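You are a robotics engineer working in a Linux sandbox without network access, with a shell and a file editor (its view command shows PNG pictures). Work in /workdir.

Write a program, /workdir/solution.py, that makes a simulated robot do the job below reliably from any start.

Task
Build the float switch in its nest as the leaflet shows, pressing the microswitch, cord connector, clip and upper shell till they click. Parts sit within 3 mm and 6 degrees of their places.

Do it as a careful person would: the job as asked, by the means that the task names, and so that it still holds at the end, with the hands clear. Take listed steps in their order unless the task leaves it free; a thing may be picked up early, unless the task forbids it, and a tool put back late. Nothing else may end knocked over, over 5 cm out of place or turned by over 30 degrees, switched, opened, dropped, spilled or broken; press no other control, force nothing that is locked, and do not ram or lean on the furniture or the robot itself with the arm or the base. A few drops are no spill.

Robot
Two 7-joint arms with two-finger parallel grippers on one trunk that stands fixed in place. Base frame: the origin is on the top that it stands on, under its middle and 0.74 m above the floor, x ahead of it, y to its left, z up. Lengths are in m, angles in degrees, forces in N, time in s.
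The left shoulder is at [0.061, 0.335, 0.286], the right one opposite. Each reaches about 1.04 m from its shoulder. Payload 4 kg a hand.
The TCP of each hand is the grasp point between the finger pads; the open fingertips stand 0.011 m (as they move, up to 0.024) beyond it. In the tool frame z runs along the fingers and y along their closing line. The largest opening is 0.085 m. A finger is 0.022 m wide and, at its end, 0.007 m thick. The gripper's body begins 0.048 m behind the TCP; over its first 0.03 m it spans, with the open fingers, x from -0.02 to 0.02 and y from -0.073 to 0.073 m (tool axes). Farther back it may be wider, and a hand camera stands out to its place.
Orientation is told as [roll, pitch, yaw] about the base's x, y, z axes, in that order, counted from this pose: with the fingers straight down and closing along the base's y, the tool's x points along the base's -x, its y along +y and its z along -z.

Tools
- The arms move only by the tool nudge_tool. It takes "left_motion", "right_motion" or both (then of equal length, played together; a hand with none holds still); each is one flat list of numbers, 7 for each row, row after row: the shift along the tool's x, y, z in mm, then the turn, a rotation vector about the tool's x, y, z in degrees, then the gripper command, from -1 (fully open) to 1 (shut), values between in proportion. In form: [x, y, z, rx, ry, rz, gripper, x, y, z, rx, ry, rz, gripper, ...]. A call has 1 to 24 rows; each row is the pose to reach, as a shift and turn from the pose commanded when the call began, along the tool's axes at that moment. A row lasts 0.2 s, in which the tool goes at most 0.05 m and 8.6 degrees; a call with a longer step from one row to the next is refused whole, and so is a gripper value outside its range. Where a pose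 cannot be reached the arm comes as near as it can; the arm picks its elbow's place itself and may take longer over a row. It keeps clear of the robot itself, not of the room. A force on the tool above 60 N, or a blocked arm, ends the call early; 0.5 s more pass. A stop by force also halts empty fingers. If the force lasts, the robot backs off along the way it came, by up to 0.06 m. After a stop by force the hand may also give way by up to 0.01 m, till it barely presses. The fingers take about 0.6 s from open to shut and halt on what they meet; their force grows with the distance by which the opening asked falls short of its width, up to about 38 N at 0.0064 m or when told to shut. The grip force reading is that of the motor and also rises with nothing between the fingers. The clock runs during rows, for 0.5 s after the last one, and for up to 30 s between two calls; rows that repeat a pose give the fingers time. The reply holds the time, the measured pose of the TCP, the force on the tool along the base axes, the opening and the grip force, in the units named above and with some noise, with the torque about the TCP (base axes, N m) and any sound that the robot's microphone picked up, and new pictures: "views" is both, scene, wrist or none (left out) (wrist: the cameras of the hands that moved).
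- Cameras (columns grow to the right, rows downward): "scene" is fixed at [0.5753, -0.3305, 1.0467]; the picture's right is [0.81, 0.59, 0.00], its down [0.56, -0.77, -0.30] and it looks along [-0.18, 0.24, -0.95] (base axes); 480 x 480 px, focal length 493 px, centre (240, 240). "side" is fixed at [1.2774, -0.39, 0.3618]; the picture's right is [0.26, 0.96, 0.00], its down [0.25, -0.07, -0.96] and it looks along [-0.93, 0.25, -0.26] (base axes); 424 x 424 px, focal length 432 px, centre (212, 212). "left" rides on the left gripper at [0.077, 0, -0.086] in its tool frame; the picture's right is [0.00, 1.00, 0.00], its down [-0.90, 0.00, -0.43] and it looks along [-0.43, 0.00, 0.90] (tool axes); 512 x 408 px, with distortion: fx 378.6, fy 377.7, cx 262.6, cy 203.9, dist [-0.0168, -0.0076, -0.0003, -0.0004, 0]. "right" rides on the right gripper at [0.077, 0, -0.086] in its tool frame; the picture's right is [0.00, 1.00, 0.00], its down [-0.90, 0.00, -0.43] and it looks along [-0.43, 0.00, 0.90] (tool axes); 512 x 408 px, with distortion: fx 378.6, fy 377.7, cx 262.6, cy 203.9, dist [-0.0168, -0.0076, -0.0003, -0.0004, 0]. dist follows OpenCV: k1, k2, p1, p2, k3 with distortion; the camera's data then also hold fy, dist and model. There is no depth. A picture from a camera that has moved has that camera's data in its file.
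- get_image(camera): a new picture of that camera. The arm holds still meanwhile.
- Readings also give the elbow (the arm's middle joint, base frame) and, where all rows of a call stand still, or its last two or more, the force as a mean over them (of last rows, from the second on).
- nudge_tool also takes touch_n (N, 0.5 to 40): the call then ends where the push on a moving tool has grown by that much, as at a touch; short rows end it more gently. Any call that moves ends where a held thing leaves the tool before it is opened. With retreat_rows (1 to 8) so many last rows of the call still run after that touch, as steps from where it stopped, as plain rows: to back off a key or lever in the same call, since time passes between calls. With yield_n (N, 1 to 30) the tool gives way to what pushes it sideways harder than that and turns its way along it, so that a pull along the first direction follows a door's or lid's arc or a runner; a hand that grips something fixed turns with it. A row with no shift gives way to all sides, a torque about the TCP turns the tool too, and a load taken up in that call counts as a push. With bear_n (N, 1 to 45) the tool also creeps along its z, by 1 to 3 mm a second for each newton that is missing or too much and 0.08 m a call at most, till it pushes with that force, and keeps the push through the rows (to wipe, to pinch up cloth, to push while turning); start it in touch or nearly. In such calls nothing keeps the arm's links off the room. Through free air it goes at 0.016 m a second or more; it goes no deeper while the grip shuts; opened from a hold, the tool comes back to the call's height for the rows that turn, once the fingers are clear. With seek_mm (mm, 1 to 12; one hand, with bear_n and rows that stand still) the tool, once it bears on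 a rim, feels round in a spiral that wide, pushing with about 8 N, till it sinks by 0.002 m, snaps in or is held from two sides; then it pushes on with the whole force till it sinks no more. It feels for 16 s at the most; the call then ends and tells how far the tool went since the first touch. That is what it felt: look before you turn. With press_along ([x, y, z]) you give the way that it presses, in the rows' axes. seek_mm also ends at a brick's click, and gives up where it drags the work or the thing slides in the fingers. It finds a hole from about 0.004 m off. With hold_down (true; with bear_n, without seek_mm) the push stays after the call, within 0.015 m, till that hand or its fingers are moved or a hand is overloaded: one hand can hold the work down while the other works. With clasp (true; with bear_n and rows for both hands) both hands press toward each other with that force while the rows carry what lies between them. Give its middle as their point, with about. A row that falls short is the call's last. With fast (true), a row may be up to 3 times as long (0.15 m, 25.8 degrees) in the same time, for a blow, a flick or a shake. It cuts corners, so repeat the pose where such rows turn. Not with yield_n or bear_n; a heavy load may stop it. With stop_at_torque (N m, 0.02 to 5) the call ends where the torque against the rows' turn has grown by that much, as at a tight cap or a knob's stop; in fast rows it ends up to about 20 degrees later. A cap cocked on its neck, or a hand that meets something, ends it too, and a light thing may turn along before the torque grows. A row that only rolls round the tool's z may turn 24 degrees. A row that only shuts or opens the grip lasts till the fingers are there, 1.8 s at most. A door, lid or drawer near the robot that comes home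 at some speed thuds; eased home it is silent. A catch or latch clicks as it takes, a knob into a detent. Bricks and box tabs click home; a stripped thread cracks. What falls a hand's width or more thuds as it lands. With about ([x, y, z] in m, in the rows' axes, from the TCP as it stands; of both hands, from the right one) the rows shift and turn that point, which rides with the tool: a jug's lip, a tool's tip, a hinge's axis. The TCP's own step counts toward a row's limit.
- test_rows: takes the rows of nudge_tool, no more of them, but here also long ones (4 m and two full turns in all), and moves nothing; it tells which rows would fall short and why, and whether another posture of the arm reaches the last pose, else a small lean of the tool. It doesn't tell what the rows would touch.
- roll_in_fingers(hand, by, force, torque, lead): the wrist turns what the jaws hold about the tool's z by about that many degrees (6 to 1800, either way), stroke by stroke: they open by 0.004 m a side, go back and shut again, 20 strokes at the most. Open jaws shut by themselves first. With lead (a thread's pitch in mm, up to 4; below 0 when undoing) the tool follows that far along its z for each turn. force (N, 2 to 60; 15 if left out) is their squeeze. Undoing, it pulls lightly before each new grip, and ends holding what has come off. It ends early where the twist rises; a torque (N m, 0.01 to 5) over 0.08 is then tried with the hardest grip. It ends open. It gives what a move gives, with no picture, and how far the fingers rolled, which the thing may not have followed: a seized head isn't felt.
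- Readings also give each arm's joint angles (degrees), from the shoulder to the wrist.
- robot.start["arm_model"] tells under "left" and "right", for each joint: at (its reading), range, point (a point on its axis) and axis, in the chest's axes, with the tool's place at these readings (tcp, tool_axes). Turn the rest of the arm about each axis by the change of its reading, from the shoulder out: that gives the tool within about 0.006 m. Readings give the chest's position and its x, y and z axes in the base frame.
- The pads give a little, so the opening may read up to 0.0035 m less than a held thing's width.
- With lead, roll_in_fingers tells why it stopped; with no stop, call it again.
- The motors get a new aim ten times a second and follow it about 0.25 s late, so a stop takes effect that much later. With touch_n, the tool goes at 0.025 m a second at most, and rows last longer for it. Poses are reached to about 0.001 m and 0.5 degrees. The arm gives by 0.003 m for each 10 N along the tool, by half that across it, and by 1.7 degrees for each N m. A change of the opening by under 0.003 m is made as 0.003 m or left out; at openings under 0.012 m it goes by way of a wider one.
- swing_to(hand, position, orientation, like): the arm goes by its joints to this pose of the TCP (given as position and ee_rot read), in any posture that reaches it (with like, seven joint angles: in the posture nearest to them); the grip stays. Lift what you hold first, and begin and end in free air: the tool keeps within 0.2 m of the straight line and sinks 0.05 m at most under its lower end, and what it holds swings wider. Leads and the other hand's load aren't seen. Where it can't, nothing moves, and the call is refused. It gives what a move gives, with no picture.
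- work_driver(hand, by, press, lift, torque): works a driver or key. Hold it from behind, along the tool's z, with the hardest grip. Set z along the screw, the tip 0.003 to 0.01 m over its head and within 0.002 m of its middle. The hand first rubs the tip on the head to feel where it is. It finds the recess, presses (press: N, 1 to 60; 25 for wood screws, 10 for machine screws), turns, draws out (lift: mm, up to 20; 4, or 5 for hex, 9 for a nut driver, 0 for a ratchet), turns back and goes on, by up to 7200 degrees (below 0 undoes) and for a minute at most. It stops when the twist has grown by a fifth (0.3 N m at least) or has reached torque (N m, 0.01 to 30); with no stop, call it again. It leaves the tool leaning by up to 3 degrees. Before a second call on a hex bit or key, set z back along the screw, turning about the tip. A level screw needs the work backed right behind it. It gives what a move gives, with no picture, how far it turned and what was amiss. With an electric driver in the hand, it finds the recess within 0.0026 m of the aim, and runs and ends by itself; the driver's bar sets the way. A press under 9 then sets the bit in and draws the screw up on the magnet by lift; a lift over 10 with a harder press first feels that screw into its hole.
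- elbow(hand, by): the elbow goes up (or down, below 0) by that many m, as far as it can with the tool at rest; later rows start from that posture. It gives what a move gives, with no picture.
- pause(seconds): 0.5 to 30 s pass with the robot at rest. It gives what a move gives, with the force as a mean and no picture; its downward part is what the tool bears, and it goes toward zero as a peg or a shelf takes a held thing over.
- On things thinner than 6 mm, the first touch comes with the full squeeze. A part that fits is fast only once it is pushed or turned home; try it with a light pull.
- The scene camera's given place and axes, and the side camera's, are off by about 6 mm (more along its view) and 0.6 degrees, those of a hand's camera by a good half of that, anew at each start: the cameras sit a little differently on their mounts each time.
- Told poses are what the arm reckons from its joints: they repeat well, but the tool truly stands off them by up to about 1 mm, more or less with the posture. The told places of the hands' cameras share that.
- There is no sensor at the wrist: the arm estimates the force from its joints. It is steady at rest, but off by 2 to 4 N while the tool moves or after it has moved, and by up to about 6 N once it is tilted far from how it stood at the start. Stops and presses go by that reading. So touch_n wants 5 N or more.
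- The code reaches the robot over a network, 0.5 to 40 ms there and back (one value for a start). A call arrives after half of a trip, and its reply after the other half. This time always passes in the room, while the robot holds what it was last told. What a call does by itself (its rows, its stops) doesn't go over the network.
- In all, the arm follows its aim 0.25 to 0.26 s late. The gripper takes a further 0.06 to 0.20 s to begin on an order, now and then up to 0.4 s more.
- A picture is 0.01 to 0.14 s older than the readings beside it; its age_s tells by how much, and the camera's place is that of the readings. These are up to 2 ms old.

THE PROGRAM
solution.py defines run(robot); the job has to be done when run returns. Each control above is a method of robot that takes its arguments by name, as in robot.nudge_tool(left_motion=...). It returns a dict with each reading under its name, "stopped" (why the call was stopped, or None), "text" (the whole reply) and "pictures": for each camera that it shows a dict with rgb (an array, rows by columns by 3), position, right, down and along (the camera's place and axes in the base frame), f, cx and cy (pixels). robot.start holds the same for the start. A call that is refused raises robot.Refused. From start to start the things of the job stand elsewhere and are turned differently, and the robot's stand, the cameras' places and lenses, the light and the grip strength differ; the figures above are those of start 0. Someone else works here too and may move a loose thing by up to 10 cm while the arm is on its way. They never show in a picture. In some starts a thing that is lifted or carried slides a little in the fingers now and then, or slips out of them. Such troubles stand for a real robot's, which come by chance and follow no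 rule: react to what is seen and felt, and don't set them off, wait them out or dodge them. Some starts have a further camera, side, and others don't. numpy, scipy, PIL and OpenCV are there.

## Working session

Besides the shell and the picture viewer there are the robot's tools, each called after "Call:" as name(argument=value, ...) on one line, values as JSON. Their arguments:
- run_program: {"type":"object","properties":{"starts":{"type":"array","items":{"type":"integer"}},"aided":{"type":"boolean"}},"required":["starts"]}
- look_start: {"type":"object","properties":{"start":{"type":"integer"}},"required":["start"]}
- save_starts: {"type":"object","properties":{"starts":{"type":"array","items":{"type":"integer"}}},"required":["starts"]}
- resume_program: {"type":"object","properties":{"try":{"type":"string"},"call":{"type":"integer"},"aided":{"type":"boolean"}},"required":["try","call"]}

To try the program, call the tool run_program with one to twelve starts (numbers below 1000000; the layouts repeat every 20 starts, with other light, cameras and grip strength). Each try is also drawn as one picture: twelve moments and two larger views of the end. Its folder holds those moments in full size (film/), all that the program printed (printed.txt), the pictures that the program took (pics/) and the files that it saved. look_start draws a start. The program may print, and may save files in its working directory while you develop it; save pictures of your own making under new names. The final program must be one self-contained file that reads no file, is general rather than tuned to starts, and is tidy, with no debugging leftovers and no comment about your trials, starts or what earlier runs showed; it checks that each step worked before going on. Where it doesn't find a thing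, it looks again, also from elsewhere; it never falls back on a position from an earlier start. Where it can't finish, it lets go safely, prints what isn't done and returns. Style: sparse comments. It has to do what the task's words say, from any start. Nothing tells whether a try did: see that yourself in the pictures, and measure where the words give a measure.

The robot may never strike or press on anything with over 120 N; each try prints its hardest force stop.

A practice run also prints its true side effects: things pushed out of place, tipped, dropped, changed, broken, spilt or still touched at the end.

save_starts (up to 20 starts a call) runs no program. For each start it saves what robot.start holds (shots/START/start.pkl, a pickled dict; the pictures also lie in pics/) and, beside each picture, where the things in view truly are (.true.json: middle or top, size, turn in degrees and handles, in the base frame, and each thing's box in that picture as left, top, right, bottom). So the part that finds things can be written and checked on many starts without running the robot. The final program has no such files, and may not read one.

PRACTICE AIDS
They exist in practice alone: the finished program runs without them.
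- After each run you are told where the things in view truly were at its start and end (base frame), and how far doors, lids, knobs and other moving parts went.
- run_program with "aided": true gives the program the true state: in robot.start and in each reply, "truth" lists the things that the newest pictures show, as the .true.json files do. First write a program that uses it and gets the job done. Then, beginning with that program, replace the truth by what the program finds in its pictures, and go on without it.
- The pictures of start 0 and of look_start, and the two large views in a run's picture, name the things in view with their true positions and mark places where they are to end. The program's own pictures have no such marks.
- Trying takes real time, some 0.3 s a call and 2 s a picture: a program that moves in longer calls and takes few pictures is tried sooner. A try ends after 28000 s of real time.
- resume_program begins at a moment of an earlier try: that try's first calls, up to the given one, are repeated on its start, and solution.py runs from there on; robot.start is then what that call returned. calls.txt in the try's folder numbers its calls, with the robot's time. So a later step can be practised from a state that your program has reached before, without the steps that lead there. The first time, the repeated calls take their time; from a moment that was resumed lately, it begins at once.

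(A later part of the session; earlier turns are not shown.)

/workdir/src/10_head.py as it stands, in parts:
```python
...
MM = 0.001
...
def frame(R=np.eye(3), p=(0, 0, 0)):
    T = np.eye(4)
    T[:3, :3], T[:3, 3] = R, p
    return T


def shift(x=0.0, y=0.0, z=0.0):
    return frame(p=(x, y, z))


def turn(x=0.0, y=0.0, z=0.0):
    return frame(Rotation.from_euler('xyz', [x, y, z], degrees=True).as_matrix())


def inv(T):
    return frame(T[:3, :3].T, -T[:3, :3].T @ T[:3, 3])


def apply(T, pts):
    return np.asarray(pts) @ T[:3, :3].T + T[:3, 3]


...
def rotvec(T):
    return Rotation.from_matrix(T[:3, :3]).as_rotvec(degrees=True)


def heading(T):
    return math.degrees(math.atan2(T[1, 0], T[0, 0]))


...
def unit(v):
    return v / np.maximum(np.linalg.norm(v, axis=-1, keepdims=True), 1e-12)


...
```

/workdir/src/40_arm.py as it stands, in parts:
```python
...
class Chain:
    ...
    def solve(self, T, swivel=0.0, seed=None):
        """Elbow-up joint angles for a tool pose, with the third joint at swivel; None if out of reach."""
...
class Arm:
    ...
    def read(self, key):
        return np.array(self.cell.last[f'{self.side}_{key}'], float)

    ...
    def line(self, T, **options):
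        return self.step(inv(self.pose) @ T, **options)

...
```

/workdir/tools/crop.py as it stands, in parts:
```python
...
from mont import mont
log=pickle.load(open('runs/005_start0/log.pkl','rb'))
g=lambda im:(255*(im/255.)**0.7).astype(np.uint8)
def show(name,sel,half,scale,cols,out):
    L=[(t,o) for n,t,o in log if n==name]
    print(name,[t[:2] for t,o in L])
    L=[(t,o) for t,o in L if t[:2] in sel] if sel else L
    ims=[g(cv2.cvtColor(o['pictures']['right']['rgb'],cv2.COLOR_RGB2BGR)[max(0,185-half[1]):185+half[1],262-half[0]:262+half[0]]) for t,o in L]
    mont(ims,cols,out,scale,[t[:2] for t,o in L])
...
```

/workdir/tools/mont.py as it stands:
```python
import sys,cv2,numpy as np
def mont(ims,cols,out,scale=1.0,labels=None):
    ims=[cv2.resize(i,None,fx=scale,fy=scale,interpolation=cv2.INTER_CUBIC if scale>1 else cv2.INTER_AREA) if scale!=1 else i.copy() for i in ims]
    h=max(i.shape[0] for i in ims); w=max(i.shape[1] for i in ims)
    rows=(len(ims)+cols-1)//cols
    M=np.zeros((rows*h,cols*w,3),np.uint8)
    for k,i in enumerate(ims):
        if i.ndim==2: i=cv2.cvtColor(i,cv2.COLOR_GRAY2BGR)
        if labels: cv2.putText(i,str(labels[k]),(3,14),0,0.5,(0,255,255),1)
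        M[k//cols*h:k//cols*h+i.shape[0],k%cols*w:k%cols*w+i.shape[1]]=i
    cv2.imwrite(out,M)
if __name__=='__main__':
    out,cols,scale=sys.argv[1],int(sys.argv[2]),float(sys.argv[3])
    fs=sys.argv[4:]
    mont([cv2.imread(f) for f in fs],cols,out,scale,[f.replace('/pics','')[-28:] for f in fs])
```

View /workdir/view/a.png

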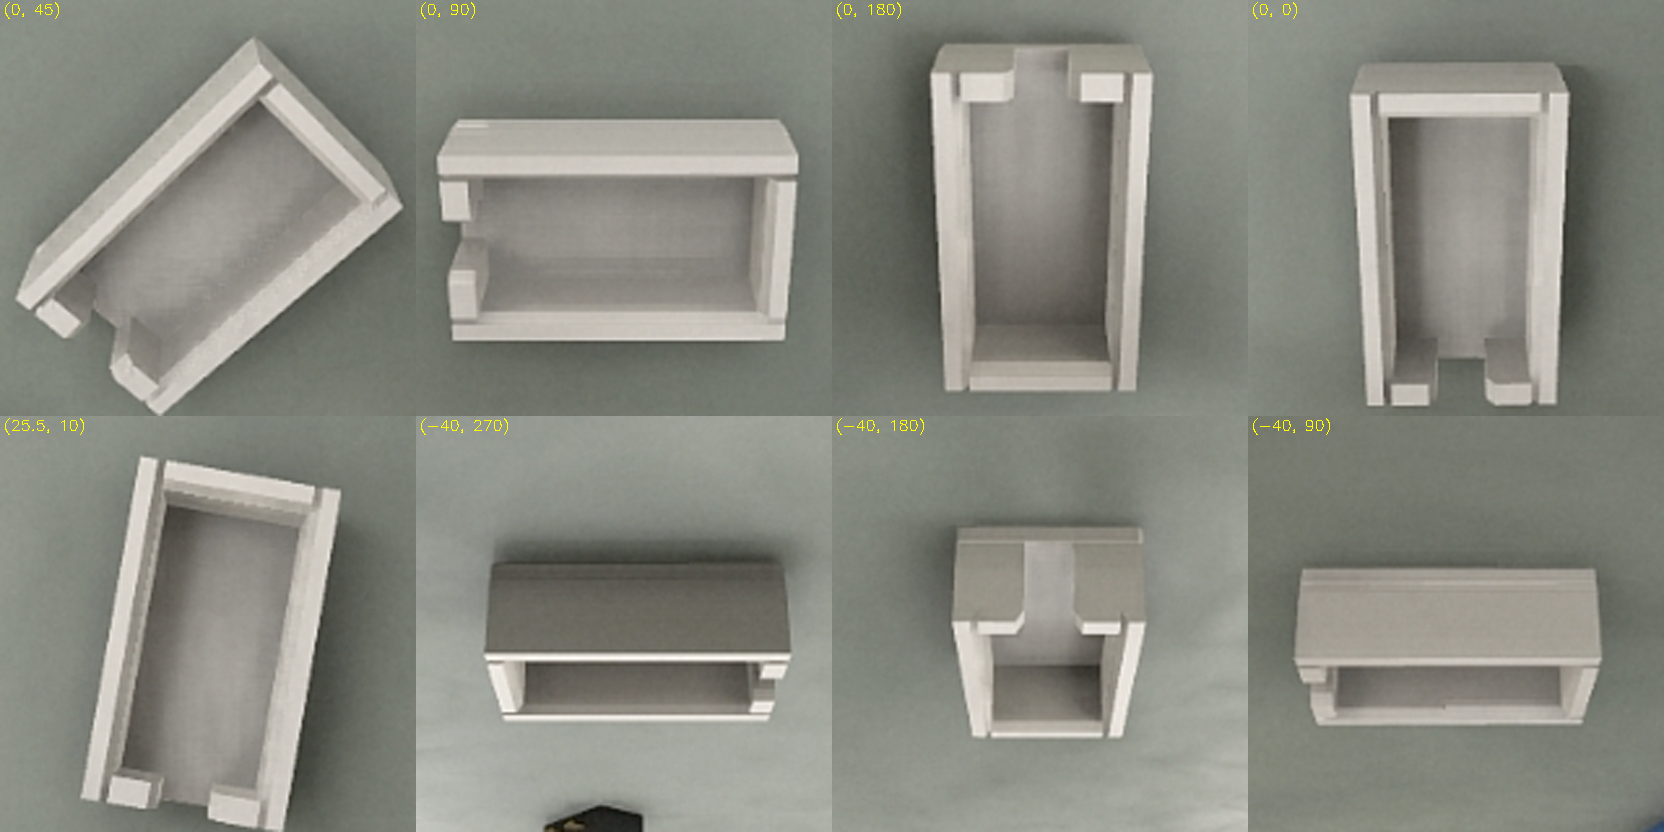

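View /workdir/view/b.png

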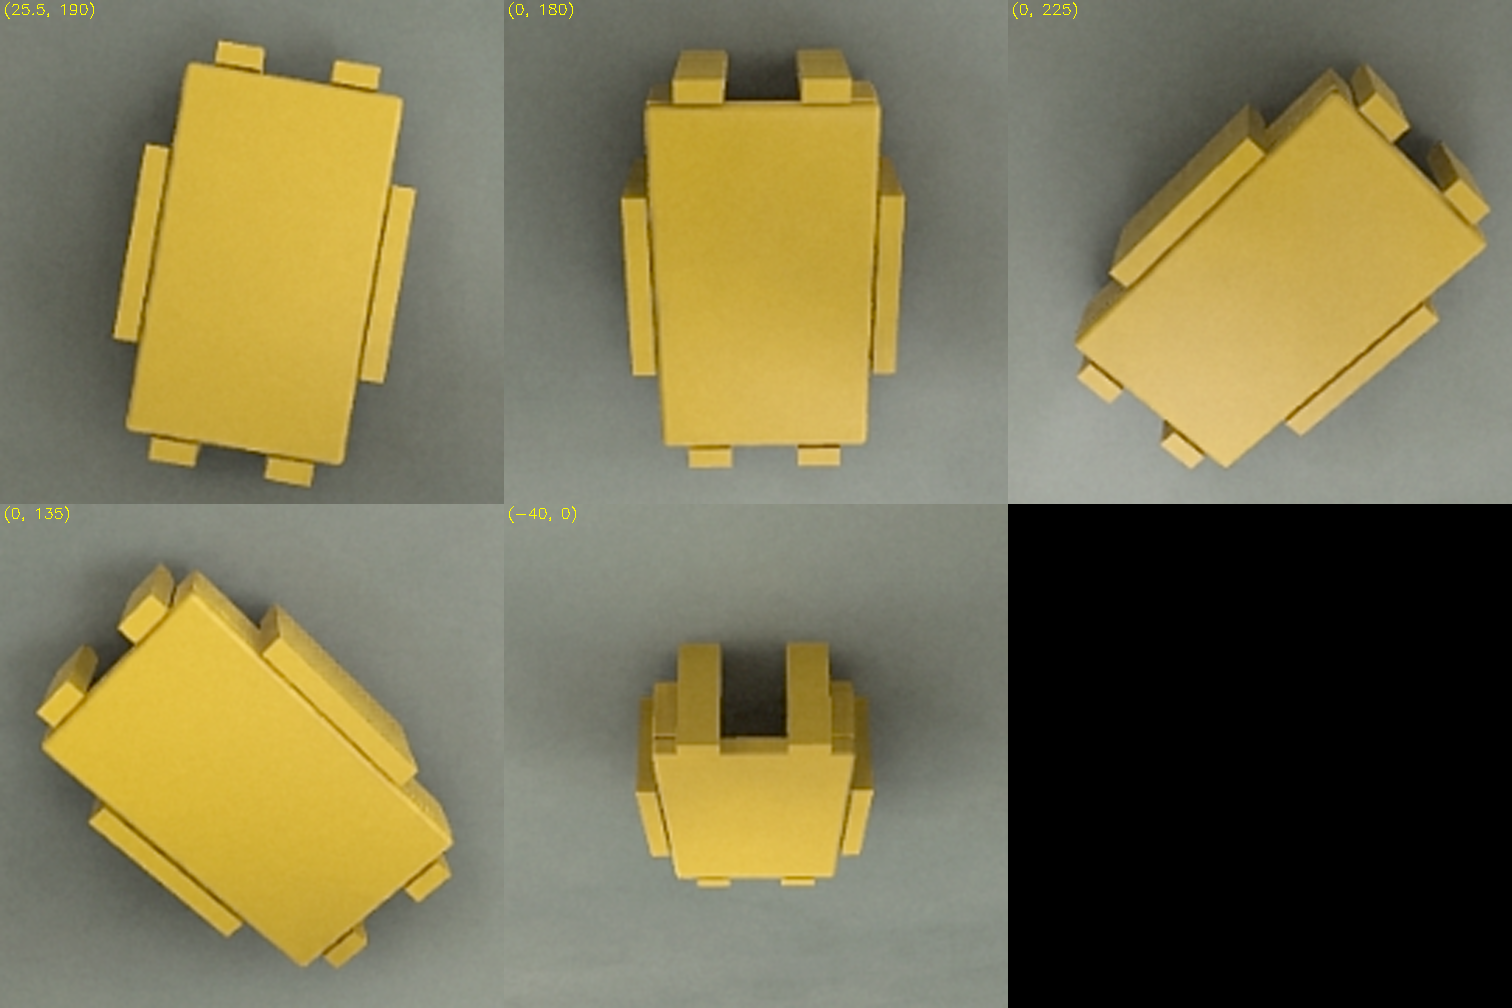

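View /workdir/view/c.png

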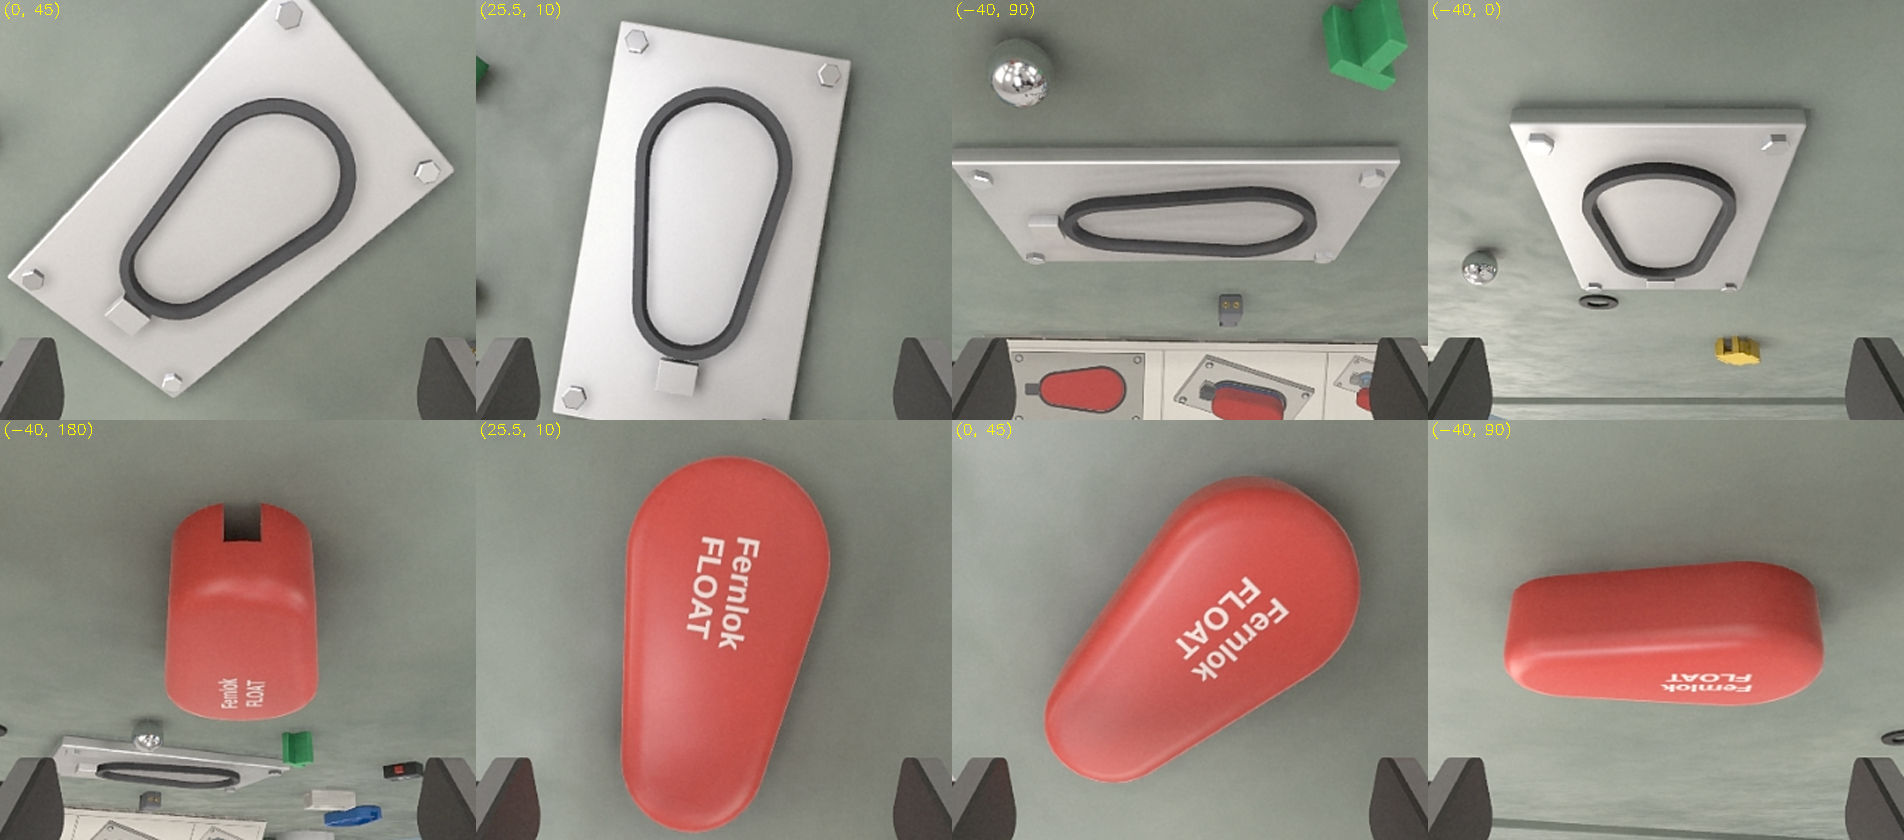

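```bash
cd /workdir; cat > src/20_mesh.py <<'E'
# ---------------------------------------------------------------- shapes (mm)

def loft(rings, closed=False):
    """Vertices and faces of a solid through rings of points that run anticlockwise."""
    rings = np.asarray(rings, float)
    m, n = rings.shape[:2]
    faces = [[k * n + i, k * n + (i + 1) % n, (k + 1) % m * n + (i + 1) % n, (k + 1) % m * n + i]
             for k in range(m if closed else m - 1) for i in range(n)]
    if not closed:
        faces += [list(range(n))[::-1], list(range((m - 1) * n, m * n))]
    return rings.reshape(-1, 3), faces


def level(outline, z):
    return np.c_[outline, np.full(len(outline), z)]


def oblong(x0, x1, y0, y1):
    return np.array([(x0, y0), (x1, y0), (x1, y1), (x0, y1)], float)


def box(x0, x1, y0, y1, z0, z1):
    outline = oblong(x0, x1, *sorted((y0, y1)))
    return loft([level(outline, z0), level(outline, z1)])


def circle(x, y, r, n=16):
    a = np.arange(n) * 2 * np.pi / n
    return np.c_[x + r * np.cos(a), y + r * np.sin(a)]


def rounded_box(x0, x1, y0, y1, z0, z1, r):
    a = np.radians(np.arange(4) * 30)
    corners = oblong(x0 + r, x1 - r, y0 + r, y1 - r)

    def outline(s):
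        return np.vstack([c + s * np.c_[np.cos(a + (k + 2) * np.pi / 2), np.sin(a + (k + 2) * np.pi / 2)]
                          for k, c in enumerate(corners)])
    return loft([level(outline(max(r * np.sin(t), 0.01)), z0 + r - r * np.cos(t)) for t in a]
                + [level(outline(max(r * np.cos(t), 0.01)), z1 - r + r * np.sin(t)) for t in a])


def egg(shape, grow=0.0, notch=0.0):
    """Outline round two circles, from the narrow end; with a notch it is left open there."""
    xa, ra, xb, rb = shape
    flank = math.acos((ra - rb) / (xb - xa))
    ra, rb = ra + grow, rb + grow
    small = np.linspace(math.asin(notch / rb) if notch else flank / 15, flank, 8)
    large = np.linspace(flank, 2 * np.pi - flank, 25)
    upper = np.c_[xb + rb * np.cos(small), rb * np.sin(small)]
    return np.vstack([upper, np.c_[xa + ra * np.cos(large), ra * np.sin(large)], upper[::-1] * [1, -1]])


def wall(shape, profile, notch=0.0):
    """A profile of (outward offset, height) swept along an egg."""
    rings = np.array([level(egg(shape, g, notch), z) for g, z in profile])
    return loft(rings.transpose(1, 0, 2)[:, ::-1], closed=not notch)


class Model:
    """The faces and edges of some solids."""

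    def __init__(self, solids):
        vertices, triangles, edges, normals = [], [], [], []
        for v, faces in solids:
            first, sides = sum(map(len, vertices)), {}
            vertices.append(v * MM)
            for f in faces:
                normal = unit(np.cross(v[f], np.roll(v[f], -1, axis=0)).sum(0))
                triangles += [(first + f[0], first + a, first + b) for a, b in zip(f[1:], f[2:])]
                for a, b in zip(f, f[1:] + f[:1]):
                    sides.setdefault((first + min(a, b), first + max(a, b)), []).append(normal)
            edges += list(sides)
            normals += list(sides.values())
        self.vertices, self.triangles = np.vstack(vertices), np.array(triangles)
        self.edges, self.normals = np.array(edges), np.array(normals)
        self.sharp = (self.normals[:, 0] * self.normals[:, 1]).sum(1) < 0.8
        self.low, self.high = self.vertices.min(0), self.vertices.max(0)
        self.middle = (self.low + self.high) / 2

    def faces(self, T):
        return apply(T, self.vertices)[self.triangles]

    def samples(self, eye, spacing):
        """Edge numbers and shares along them for the creases and outlines that face the eye."""
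        a, b = self.vertices[self.edges.T]
        front = np.einsum('eki,ei->ek', self.normals, eye - a) > 0
        live = np.flatnonzero((front[:, 0] != front[:, 1]) | (self.sharp & front.all(1)))
        seen = np.linalg.norm(np.cross(b - a, unit(eye - a))[live], axis=1)
        counts = np.round(seen / spacing + 0.1).astype(int)
        index = np.repeat(live, counts)
        share = np.concatenate([(np.arange(n) + 0.5) / n for n in counts] + [[]])
        return index, share

    def points(self, index, share):
        a, b = self.vertices[self.edges[index].T]
        return a + share[:, None] * (b - a), unit(b - a)


def hidden(eye, pts, faces, slack=0.0004):
    """Which points have a face between them and the eye."""
    a, b, c = (faces - eye).transpose(1, 0, 2)
    normal = np.cross(b - a, c - a)
    offset = (normal * a).sum(1)
    near = offset < 0
    a, b, c, normal, offset = (x[near] for x in (a, b, c, normal, offset))
    reach = np.linalg.norm(pts - eye, axis=1)
    rays = (pts - eye) / reach[:, None]
    inside = (rays @ np.cross(a, b).T < 0) & (rays @ np.cross(b, c).T < 0) & (rays @ np.cross(c, a).T < 0)
    return (inside & ((rays @ normal.T) * (reach - slack)[:, None] < offset)).any(1)

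E
cat > src/30_view.py <<'E'
# ---------------------------------------------------------------- pictures

class View:
    """A picture with its camera; a hand camera's pose follows its arm's calibration."""

    def __init__(self, picture, arm=None):
        axes = np.array([picture['right'], picture['down'], picture['along']], float).T
        self.told = frame(Rotation.from_matrix(axes).as_matrix(), picture['position'])
        self.arm = arm
        self.f = np.array([picture['f'], picture.get('fy', picture['f'])], float)
        self.c = np.array([picture['cx'], picture['cy']], float) - (0 if arm else 0.5)
        self.dist = np.array(picture.get('dist', np.zeros(5)), float)
        self.rgb = np.asarray(picture['rgb'])[..., :3].astype(np.float32)
        self.size = np.array(self.rgb.shape[1::-1])
        light = self.rgb.mean(2)
        r, g, b = self.rgb.transpose(2, 0, 1) / (light + 25)
        tint = cv2.GaussianBlur(np.dstack([r - g, (r + g) / 2 - b]), (0, 0), 0.9)
        shade = cv2.GaussianBlur(2 * np.sqrt((light + 25) / 130), (0, 0), 0.6)
        self.features = np.dstack([shade, 1.3 * tint[..., 0], 0.9 * tint[..., 1]])
        self.fingers = np.zeros((0, 3, 3))

    @property
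    def pose(self):
        return self.told @ self.arm.mount if self.arm else self.told

    def pixels(self, cam):
        x, y = (cam[..., :2] / np.maximum(cam[..., 2:], 0.01)).T
        k1, k2, p1, p2, k3 = self.dist
        r2 = np.minimum(x * x + y * y, 1.5)
        s = 1 + r2 * (k1 + r2 * (k2 + r2 * k3))
        bent = np.array([x * s + 2 * p1 * x * y + p2 * (r2 + 2 * x * x), y * s + p1 * (r2 + 2 * y * y) + 2 * p2 * x * y])
        return bent.T * self.f + self.c

    def project(self, pts):
        return self.pixels(apply(inv(self.pose), pts))

    def ground(self, uv, z=0.0):
        """Where the rays through pixels meet a level plane."""
        K = np.array([[self.f[0], 0, self.c[0]], [0, self.f[1], self.c[1]], [0, 0, 1]])
        xy = cv2.undistortPoints(np.array(uv, float).reshape(-1, 1, 2), K, self.dist)[:, 0]
        T = self.pose
        rays = np.c_[xy, np.ones(len(xy))] @ T[:3, :3].T
        return (T[:3, 3] + rays * ((z - T[2, 3]) / np.minimum(rays[:, 2:], -0.01))).reshape(*np.shape(uv)[:-1], 3)

    def inside(self, uv, margin=0):
        return np.all((uv >= margin) & (uv <= self.size - 1 - margin), axis=-1)

    def sample(self, image, uv):
        flat = uv.reshape(-1, uv.shape[-2], 2).astype(np.float32)
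        out = cv2.remap(image, flat[..., 0], flat[..., 1], cv2.INTER_LINEAR, borderMode=cv2.BORDER_REPLICATE)
        return out.reshape(uv.shape[:-1] + image.shape[2:])


class Edges:
    """A model's visible edge points in one view, with the picture's contrast across each."""
    STEP = 0.5

    def __init__(self, view, model, T, reach, others=(), spacing=3.5):
        self.view, self.reach = view, reach
        eye = view.pose[:3, 3]
        local_eye = apply(inv(T), eye)
        self.scale = np.linalg.norm(local_eye - model.middle) / view.f[0]
        index, share = model.samples(local_eye, spacing * self.scale)
        local, along = model.points(index, share)
        pts = apply(T, local)
        uv = view.project(pts)
        tangent = unit(view.project(apply(T, local + 1e-4 * along)) - uv)
        normal = tangent[:, ::-1] * [1, -1]
        keep = view.inside(uv, 4) & ~hidden(eye, pts, model.faces(T))
        cover = np.vstack([view.fingers, *others])
        if len(cover) and keep.any():
            across = normal @ view.pose[:3, :2].T * 2.5 * self.scale
            lifted = pts + unit(eye - pts) * 0.001
            keep &= ~(hidden(eye, lifted + across, cover) | hidden(eye, lifted - across, cover))
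        self.index, self.share, self.local = index[keep], share[keep], local[keep]
        self.uv, self.normal, tangent = uv[keep], normal[keep], tangent[keep]
        self.offsets = np.arange(-reach - 1, reach + 1.01, self.STEP)
        self.contrast = np.zeros((len(self.uv), len(self.offsets)))
        if len(self.uv):
            spots = self.uv[:, None] + self.offsets[None, :, None] * self.normal[:, None]
            profile = np.mean([view.sample(view.features, spots + k * tangent[:, None])
                               for k in (-1.5, -0.5, 0.5, 1.5)], axis=0)
            self.contrast[:, 1:-1] = np.linalg.norm(profile[:, 2:] - profile[:, :-2], axis=2)

    def moved(self, T, camera=None):
        """How far each point lies along its normal at another pose, in pixels."""
        camera = self.view.pose if camera is None else camera
        return ((self.view.pixels(apply(inv(camera) @ T, self.local)) - self.uv) * self.normal).sum(1)

    def support(self, d):
        """The saturated contrast at offsets d (the last axis runs over the points)."""
        k = np.clip(np.round((d - self.offsets[0]) / self.STEP).astype(int), 0, len(self.offsets) - 1)
        c = self.contrast[np.arange(len(self.uv)), k]
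        return c / (c + 0.06)

    def match(self, d, spread):
        """The likeliest contrast peak near offsets d, and its weight."""
        c = self.contrast
        peak = np.zeros(c.shape, bool)
        peak[:, 2:-2] = (c[:, 2:-2] >= c[:, 1:-3]) & (c[:, 2:-2] > c[:, 3:-1])
        merit = peak * c / (c + 0.1) * np.exp(-0.5 * ((self.offsets - d[:, None]) / spread) ** 2)
        k = np.clip(merit.argmax(1), 1, c.shape[1] - 2)
        i = np.arange(len(c))
        a, b, e = c[i, k - 1], c[i, k], c[i, k + 1]
        fine = np.clip(0.5 * (a - e) / np.minimum(a - 2 * b + e, -1e-6), -0.5, 0.5)
        return self.offsets[k] + fine * self.STEP, (merit[i, k] > 0) * b ** 2 / (b ** 2 + 0.04 ** 2)

E
cat > tools/shapes.py <<'E'
SH = dict(xa=-25., ra=26., xb=33., rb=18.5)
def nest(p):
    s = (p['xa'], p['ra'], p['xb'], p['rb'])
    out = [box(p['x0'], p['x1'], -p['w'], p['w'], 0, p['t']),
           wall(s, [(p['gi'], p['t']), (p['go'], p['t']), (p['go'], p['h']), (p['gc'], p['h']), (p['gi'], p['hc'])]),
           box(p['p0'], p['p1'], -p['pw'], p['pw'], p['t'], p['ph'])]
    return out
def lower(p):
    s = (p['xa'], p['ra'], p['xb'], p['rb'])
    f = p['f']
    out = [wall(s, [(-p['t'], 0), (0, 0), (0, p['h']), (-p['t'], p['h'])], p['n']),
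           loft([level(egg(s, -0.5), 0.1), level(egg(s, -0.5), f)]),
           box(p['px0'], p['px1'], -p['pw'], p['pw'], f, p['ph']),
           box(p['e0'], p['e1'], -p['ew'], p['ew'], f, p['rh'])]
    for k in (-1, 1):
        out += [box(p['r0'], p['r1'], k * p['ri'], k * p['ro'], f, p['rh']),
                box(p['c0'], p['c1'], k * p['ci'], k * p['co'], f, p['rh']),
                loft([level(circle(p['pinx'], k * p['piny'], r, 12), z) for r, z in ((p['pr'], p['ph']), (p['pr'], p['pz'] - 2), (0.5, p['pz']))])]
    return out
def upper(p):
    s = (p['xa'], p['ra'], p['xb'], p['rb'])
    r, h = p['r'], p['h']
    a = np.radians(np.arange(0, 91, 15))
    return [wall(s, [(-2, 0), (0, 0), (0, p['nh']), (-2, p['nh'])], p['n']),
            loft([level(egg(s), p['nh'])] + [level(egg(s, r * (np.cos(t) - 1)), h - p['rz'] + p['rz'] * np.sin(t)) for t in a])]
def cage(p):
    L, W, h, f = p['L'], p['W'], p['h'], p['f']
    out = [box(-L, L, -W, W, 0, f), box(-L, -p['Li'], -p['Wi'], p['Wi'], f, h)]
    for k in (-1, 1):
        out += [box(-L, L, k * p['Wi'], k * W, f, h), box(p['Lj'], L, k * p['s'], k * p['Wi'], f, h)]
    return out
def striker(p):
    return [box(-8, p['x1'], -p['w'], p['w'], 0, p['h']), box(p['x1'], p['x2'], -p['sw'], p['sw'], 0, p['sh'])]
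def switch(p):
    out = [box(-p['L'], p['L'], -p['W'], p['W'], 0, p['h']), box(p['b'], -p['L'], -p['bw'], p['bw'], p['bz0'], p['bz1'])]
    for k in (-1, 1):
        out += [box(p['L'], p['t'], k * p['ti'], k * p['to'], p['tz'] - 0.4, p['tz'] + 0.4),
                loft([level(circle(p['hx'], k * p['hy'], p['hr'], 10), z) for z in (p['h'] - 1, p['h'] + 0.02)])]
    return out
def connector(p):
    return [rounded_box(p['x2'], 15, -p['w'], p['w'], 0, p['h'], p['r']), box(p['x1'], p['x2'] + 0.5, -p['nw'], p['nw'], p['nz'], p['nh']),
            box(p['x0'], p['x1'], -p['fw'], p['fw'], p['fz'], p['fh'])]
def clip(p):
    out = [box(-p['L'], p['L'], -p['W'], p['W'], p['z0'], p['h'])]
    for k in (-1, 1):
        out += [box(-p['tl'], p['tl'], k * p['ti'], k * p['to'], 0, p['th']), box(-p['L'], p['L'], k * (p['W'] - 2), k * p['W'], p['sz'], p['z0'])]
        for j in (-1, 1):
            out += [box(*sorted((j * p['li'], j * p['lo'])), k * p['yi'], k * p['yo'], 0, p['th'])]
    return out
INIT = {
 'nest': (nest, dict(xa=-25, ra=26, xb=33, rb=18.5, x0=-80, x1=88, w=50, t=6, gi=0.5, go=4.5, gc=1.5, h=11, hc=9.5, p0=57, p1=70, pw=7, ph=10)),
 'lower shell': (lower, dict(xa=-25, ra=26, xb=33, rb=18.5, t=2.5, h=14, n=5.2, f=2.5, px0=15, px1=31, pw=14, ph=6, e0=-44, e1=-41.5, ew=7, rh=6.5, r0=-33, r1=-7, ri=14, ro=16.5, c0=6, c1=8.5, ci=5, co=13, pinx=26, piny=10, pr=1.5, pz=17)),
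 'upper shell': (upper, dict(xa=-25, ra=28.5, xb=33, rb=21, r=6, rz=6, h=28.5, nh=10, n=5.5)),
 'ball cage': (cage, dict(L=23, W=13.5, h=16, f=2, Li=20, Lj=19.5, Wi=11, s=3.5)),
 'striker': (striker, dict(x1=-3.5, w=9.5, h=20, x2=8, sw=3, sh=17)),
 'microswitch': (switch, dict(L=8, W=14, h=10.3, b=-11, bw=3, bz0=3, bz1=7, t=12, ti=2.5, to=7, tz=5, hx=3.5, hy=10, hr=2.2)),
 'cord connector': (connector, dict(x0=-15, x1=-12.7, x2=-1.5, w=8, h=16, r=1.5, nw=4.7, nz=0, nh=14, fw=7, fz=0, fh=15)),
 'cage clip': (clip, dict(L=23, W=13.5, z0=14, h=16, tl=12, ti=13.9, to=16.5, th=16, sz=7, li=23.3, lo=26, yi=4.5, yo=10.5)),
}
E
cat > tools/lib.py <<'E'
import sys,pickle,json,glob
sys.path.insert(0,'/workdir/tools')
from mont import mont
for f in sorted(glob.glob('/workdir/src/[0-3]*.py'))+['/workdir/tools/shapes.py']: exec(compile(open(f).read(),f,'exec'))
np.set_printoptions(precision=3,suppress=True,linewidth=170)
class FakeArm:
    def __init__(s): s.mount=np.eye(4)
def draw(view,items,half=None,scale=3,others=(),gamma=0.7,centre=None):
    im=(255*(view.rgb[...,::-1]/255)**gamma).astype(np.uint8)
    Es=[Edges(view,m,T,2,others=others,spacing=2.5) for m,T in items]
    uv=np.vstack([e.uv for e in Es])
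    c=(uv.min(0)+uv.max(0))/2 if centre is None else np.array(centre)
    if half is None: half=int((uv.max(0)-uv.min(0)).max()/2+8)
    c=np.round(c).astype(int)
    hx,hy=(half,half) if np.isscalar(half) else half
    M=np.array([[scale,0,scale*(hx-c[0])],[0,scale,scale*(hy-c[1])]],float)
    out=cv2.warpAffine(im,M,(int(2*hx*scale),int(2*hy*scale)),flags=cv2.INTER_CUBIC)
    for e,col in zip(Es,[(255,0,255),(0,255,255),(0,255,0),(255,255,0),(0,0,255),(255,0,0),(255,255,255),(0,128,255),(128,0,255)]):
        for p in e.uv@M[:,:2].T+M[:,2]: cv2.circle(out,tuple(np.round(p*8).astype(int)),7,col,-1,cv2.LINE_AA,3)
    return out
E
cat > /tmp/t.py <<'E'
exec(open('/workdir/tools/lib.py').read())
log=pickle.load(open('runs/005_start0/log.pkl','rb'))
A=FakeArm()
# mount from the rim's centroid over the nest views and the parts' places
from scipy.optimize import least_squares
V=[(t,View(o['pictures']['right'],A)) for n,t,o in log if n=='nest']
v=[v for t,v in V if t[:2]==(25.5,10)][0]
def rect(v,T,z,xr,yr,s=5):
    X,Y=np.meshgrid(np.arange(-xr,xr,1/s),np.arange(yr,-yr,-1/s))
    uv=v.project(apply(T,np.c_[X.ravel(),Y.ravel(),np.full(X.size,z)]*MM)).reshape(*X.shape,2)
    im=np.ascontiguousarray(v.sample(v.rgb,uv)[...,::-1]).astype(np.uint8)
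    for x in range(-xr,xr,10): cv2.line(im,((x+xr)*s,0),((x+xr)*s,8),(0,0,255)); cv2.putText(im,str(x),((x+xr)*s-8,20),0,0.35,(0,0,255))
    for y in range(-yr,yr,10): cv2.line(im,(0,(yr-y)*s),(8,(yr-y)*s),(0,0,255)); cv2.putText(im,str(y),(10,(yr-y)*s+4),0,0.35,(0,0,255))
    return im
mont([rect(v,shift(0.453,-0.096),8,100,70,4) for t,v in V if t[0]==25.5],2,'view/a.png')
E
python3 /tmp/t.py
```

```text
(no output)
```

View /workdir/view/a.png

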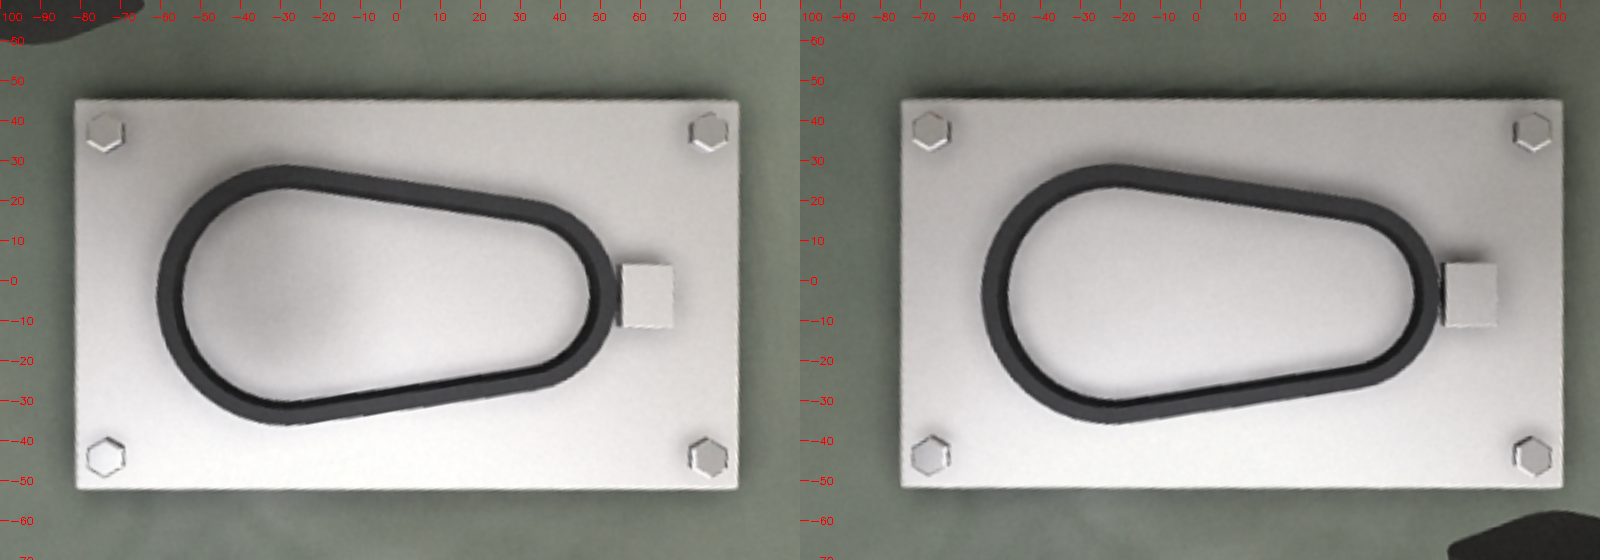

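```bash
cd /workdir; cat > tools/bundle.py <<'E'
exec(open('/workdir/tools/lib.py').read())
import os
def search(views,model,T,span,step,yaws=(0,),reach=14):
    Es=[Edges(v,model,T,reach) for v in views]
    g=np.arange(-span,span+1e-9,step)
    G=np.array([(x,y,a) for x in g for y in g for a in yaws])
    S=0
    for e in Es:
        J=np.array([e.moved(shift(x=1e-3)@T),e.moved(shift(y=1e-3)@T),e.moved(T@turn(z=1))])
        S=S+e.support(G@J).sum(1)
    b=G[S.argmax()]
    return shift(b[0]*MM,b[1]*MM)@T@turn(z=b[2])
def bundle(groups,build,P,free_mount,fixed=(),spreads=(4,3,2,1.5,1,1,0.8,0.8),sig_view=0.3,sig_p=1.5,quiet=False):
    """groups: list of dict(views,T)"""
    names=[k for k in P if k not in fixed]; P0=dict(P)
    arms=list({id(v.arm):v.arm for g in groups for v in g['views']}.values())
    for g in groups: g.setdefault('D',np.zeros((len(g['views']),6)))
    nv=sum(len(g['views']) for g in groups)
    for spread in spreads:
        M=Model(build(P)); Ms=[Model(build({**P,k:P[k]+0.01})) for k in names]
        n=len(names); oa=n; og=oa+6*len(arms); ov=og+3*len(groups); N=ov+6*nv
        H=np.zeros((N,N)); b=np.zeros(N); iv=0; res=[]
        for gi,g in enumerate(groups):
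            for k,v in enumerate(g['views']):
                T=shift(*g['D'][k,:3]*MM)@g['T']@turn(*g['D'][k,3:])
                e=Edges(v,M,T,int(2*spread+2),spacing=3)
                if len(e.uv)>5:
                    d,w=e.match(np.zeros(len(e.uv)),spread)
                    w=w/(1+(d/(0.6*spread))**2)**2
                    res.append(np.sqrt((w*d*d).sum()/w.sum()))
                    J=np.zeros((len(d),N))
                    for j,m in enumerate(Ms):
                        J[:,j]=((v.project(apply(T,m.points(e.index,e.share)[0]))-e.uv)*e.normal).sum(1)/0.01
                    a=oa+6*arms.index(v.arm)
                    for j in range(6):
                        u=np.eye(6)[j]*0.01
                        if free_mount: J[:,a+j]=e.moved(T,v.pose@shift(*u[:3]*MM)@turn(*u[3:]))/0.01
                        J[:,ov+6*iv+j]=e.moved(shift(*u[:3]*MM)@T@turn(*u[3:]))/0.01
                    J[:,og+3*gi:og+3*gi+3]=J[:,ov+6*iv+np.array([0,1,5])]
                    w=w/1.0**2
                    H+=J.T@(J*w[:,None]); b+=J.T@(w*d)
                s=np.array([sig_view]*3+[0.07]*3)**-2
                i=np.arange(ov+6*iv,ov+6*iv+6); H[i,i]+=s; b[i]-=s*g['D'][k]
                iv+=1
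        i=np.arange(n); H[i,i]+=sig_p**-2; b[:n]-=sig_p**-2*np.array([P[k]-P0[k] for k in names])
        H[np.arange(N),np.arange(N)]+=0.05
        x=np.linalg.solve(H,b); sd=np.sqrt(np.diag(np.linalg.inv(H)))
        for j,k in enumerate(names): P[k]+=x[j]
        for j,a in enumerate(arms): u=x[oa+6*j:oa+6*j+6]; a.mount=a.mount@shift(*u[:3]*MM)@turn(*u[3:])
        iv=0
        for gi,g in enumerate(groups):
            u=x[og+3*gi:og+3*gi+3]; g['T']=shift(*u[:2]*MM)@g['T']@turn(z=u[2])
            m=len(g['views']); g['D']+=x[ov+6*iv:ov+6*(iv+m)].reshape(m,6); iv+=m
    if not quiet:
        print('rms',np.round(np.mean(res),3),' '.join(f'{k}={P[k]:.2f}({sd[j]:.2f})' for j,k in enumerate(names)))
        for g in groups: print('  pose',g['T'][:3,3]*1000,round(heading(g['T']),2),'view dev sd',g['D'].std(0),'mean',g['D'].mean(0))
        if free_mount:
            for a in arms: print('  mount',a.mount[:3,3]*1000,rotvec(a.mount))
    return P
def poses(g): return [shift(*d[:3]*MM)@g['T']@turn(*d[3:]) for d in g['D']]
def load():
    return pickle.load(open('/workdir/tools/fit.pkl','rb')) if os.path.exists('/workdir/tools/fit.pkl') else {}
def save(F): pickle.dump(F,open('/workdir/tools/fit.pkl','wb'))
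E
cat > /tmp/t.py <<'E'
exec(open('/workdir/tools/bundle.py').read())
log=pickle.load(open('runs/005_start0/log.pkl','rb'))
A=FakeArm()
V=[View(o['pictures']['right'],A) for n,t,o in log if n=='nest']
build,P=INIT['nest']; P=dict(P); P.update(x0=-78,x1=88,w=48.5,gi=0.3,go=6,gc=2,xa=-25,ra=26,xb=34,rb=17,p0=59,p1=71.5,pw=7.8)
M=Model(build(P)); T=shift(0.453,-0.0995)
g=dict(views=V,T=T)
g['D']=np.zeros((len(V),6))
for k,v in enumerate(V): g['D'][k,:2]=(search([v],M,T,6,0.5,reach=16)[:2,3]-T[:2,3])/MM
P=bundle([g],build,P,True,fixed=('gi',),spreads=(3,3,3,2,2,1.5,1,1,0.8,0.8),sig_p=3)
print(g['D'])
F=load(); F['mount0']=A.mount; F['nest']=P; save(F)
M=Model(build(P))
mont([draw(V[k],[(M,poses(g)[k])],half=(170,140),scale=2.6) for k in (0,15)],2,'view/a.png')
E
time python3 /tmp/t.py
```

```text
rms 0.183 xa=-24.57(1.00) ra=26.81(0.07) xb=33.40(0.99) rb=18.31(0.06) x0=-78.96(1.03) x1=89.93(1.01) w=49.51(0.13) t=6.95(0.08) go=5.65(0.02) gc=1.65(0.02) h=12.12(0.08) hc=10.42(0.10) p0=58.53(1.00) p1=71.19(1.00) pw=7.75(0.05) ph=12.88(0.13)
  pose [452.587 -99.682   0.   ] -0.06 view dev sd [0.128 0.214 0.173 0.022 0.021 0.019] mean [-0.     0.     0.009  0.01  -0.01   0.   ]
  mount [-0.873 -3.766 -3.149] [-0.133  0.238  0.009]
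[[-0.027 -0.015 -0.     0.     0.008  0.016]
 [ 0.053 -0.084 -0.06   0.034  0.011  0.011]
 [ 0.004 -0.057 -0.045 -0.006 -0.003  0.03 ]
 [ 0.124  0.026  0.085 -0.004 -0.023  0.017]
 [-0.085  0.492  0.172  0.013  0.008  0.02 ]
 [ 0.122 -0.018  0.399  0.01  -0.015 -0.016]
 [ 0.041  0.09   0.077  0.041 -0.045  0.011]
 [-0.023 -0.193  0.045  0.021  0.017 -0.01 ]
 [-0.003 -0.096 -0.014  0.027  0.002  0.016]
 [ 0.074 -0.207 -0.057 -0.008  0.016 -0.02 ]
 [-0.052 -0.128 -0.032  0.025 -0.014 -0.02 ]
 [ 0.26   0.082  0.203  0.006 -0.005 -0.031]
 [ 0.061 -0.046 -0.054  0.05   0.005 -0.021]
 [-0.341 -0.209 -0.252  0.012 -0.011  0.001]
 [ 0.001 -0.162  0.165 -0.04  -0.036 -0.02 ]
 [-0.203 -0.048 -0.384 -0.017 -0.031  0.023]
 [-0.006  0.574 -0.104 -0.    -0.053 -0.009]]
real	0m4.093s
user	0m6.943s
sys	0m0.285s
```

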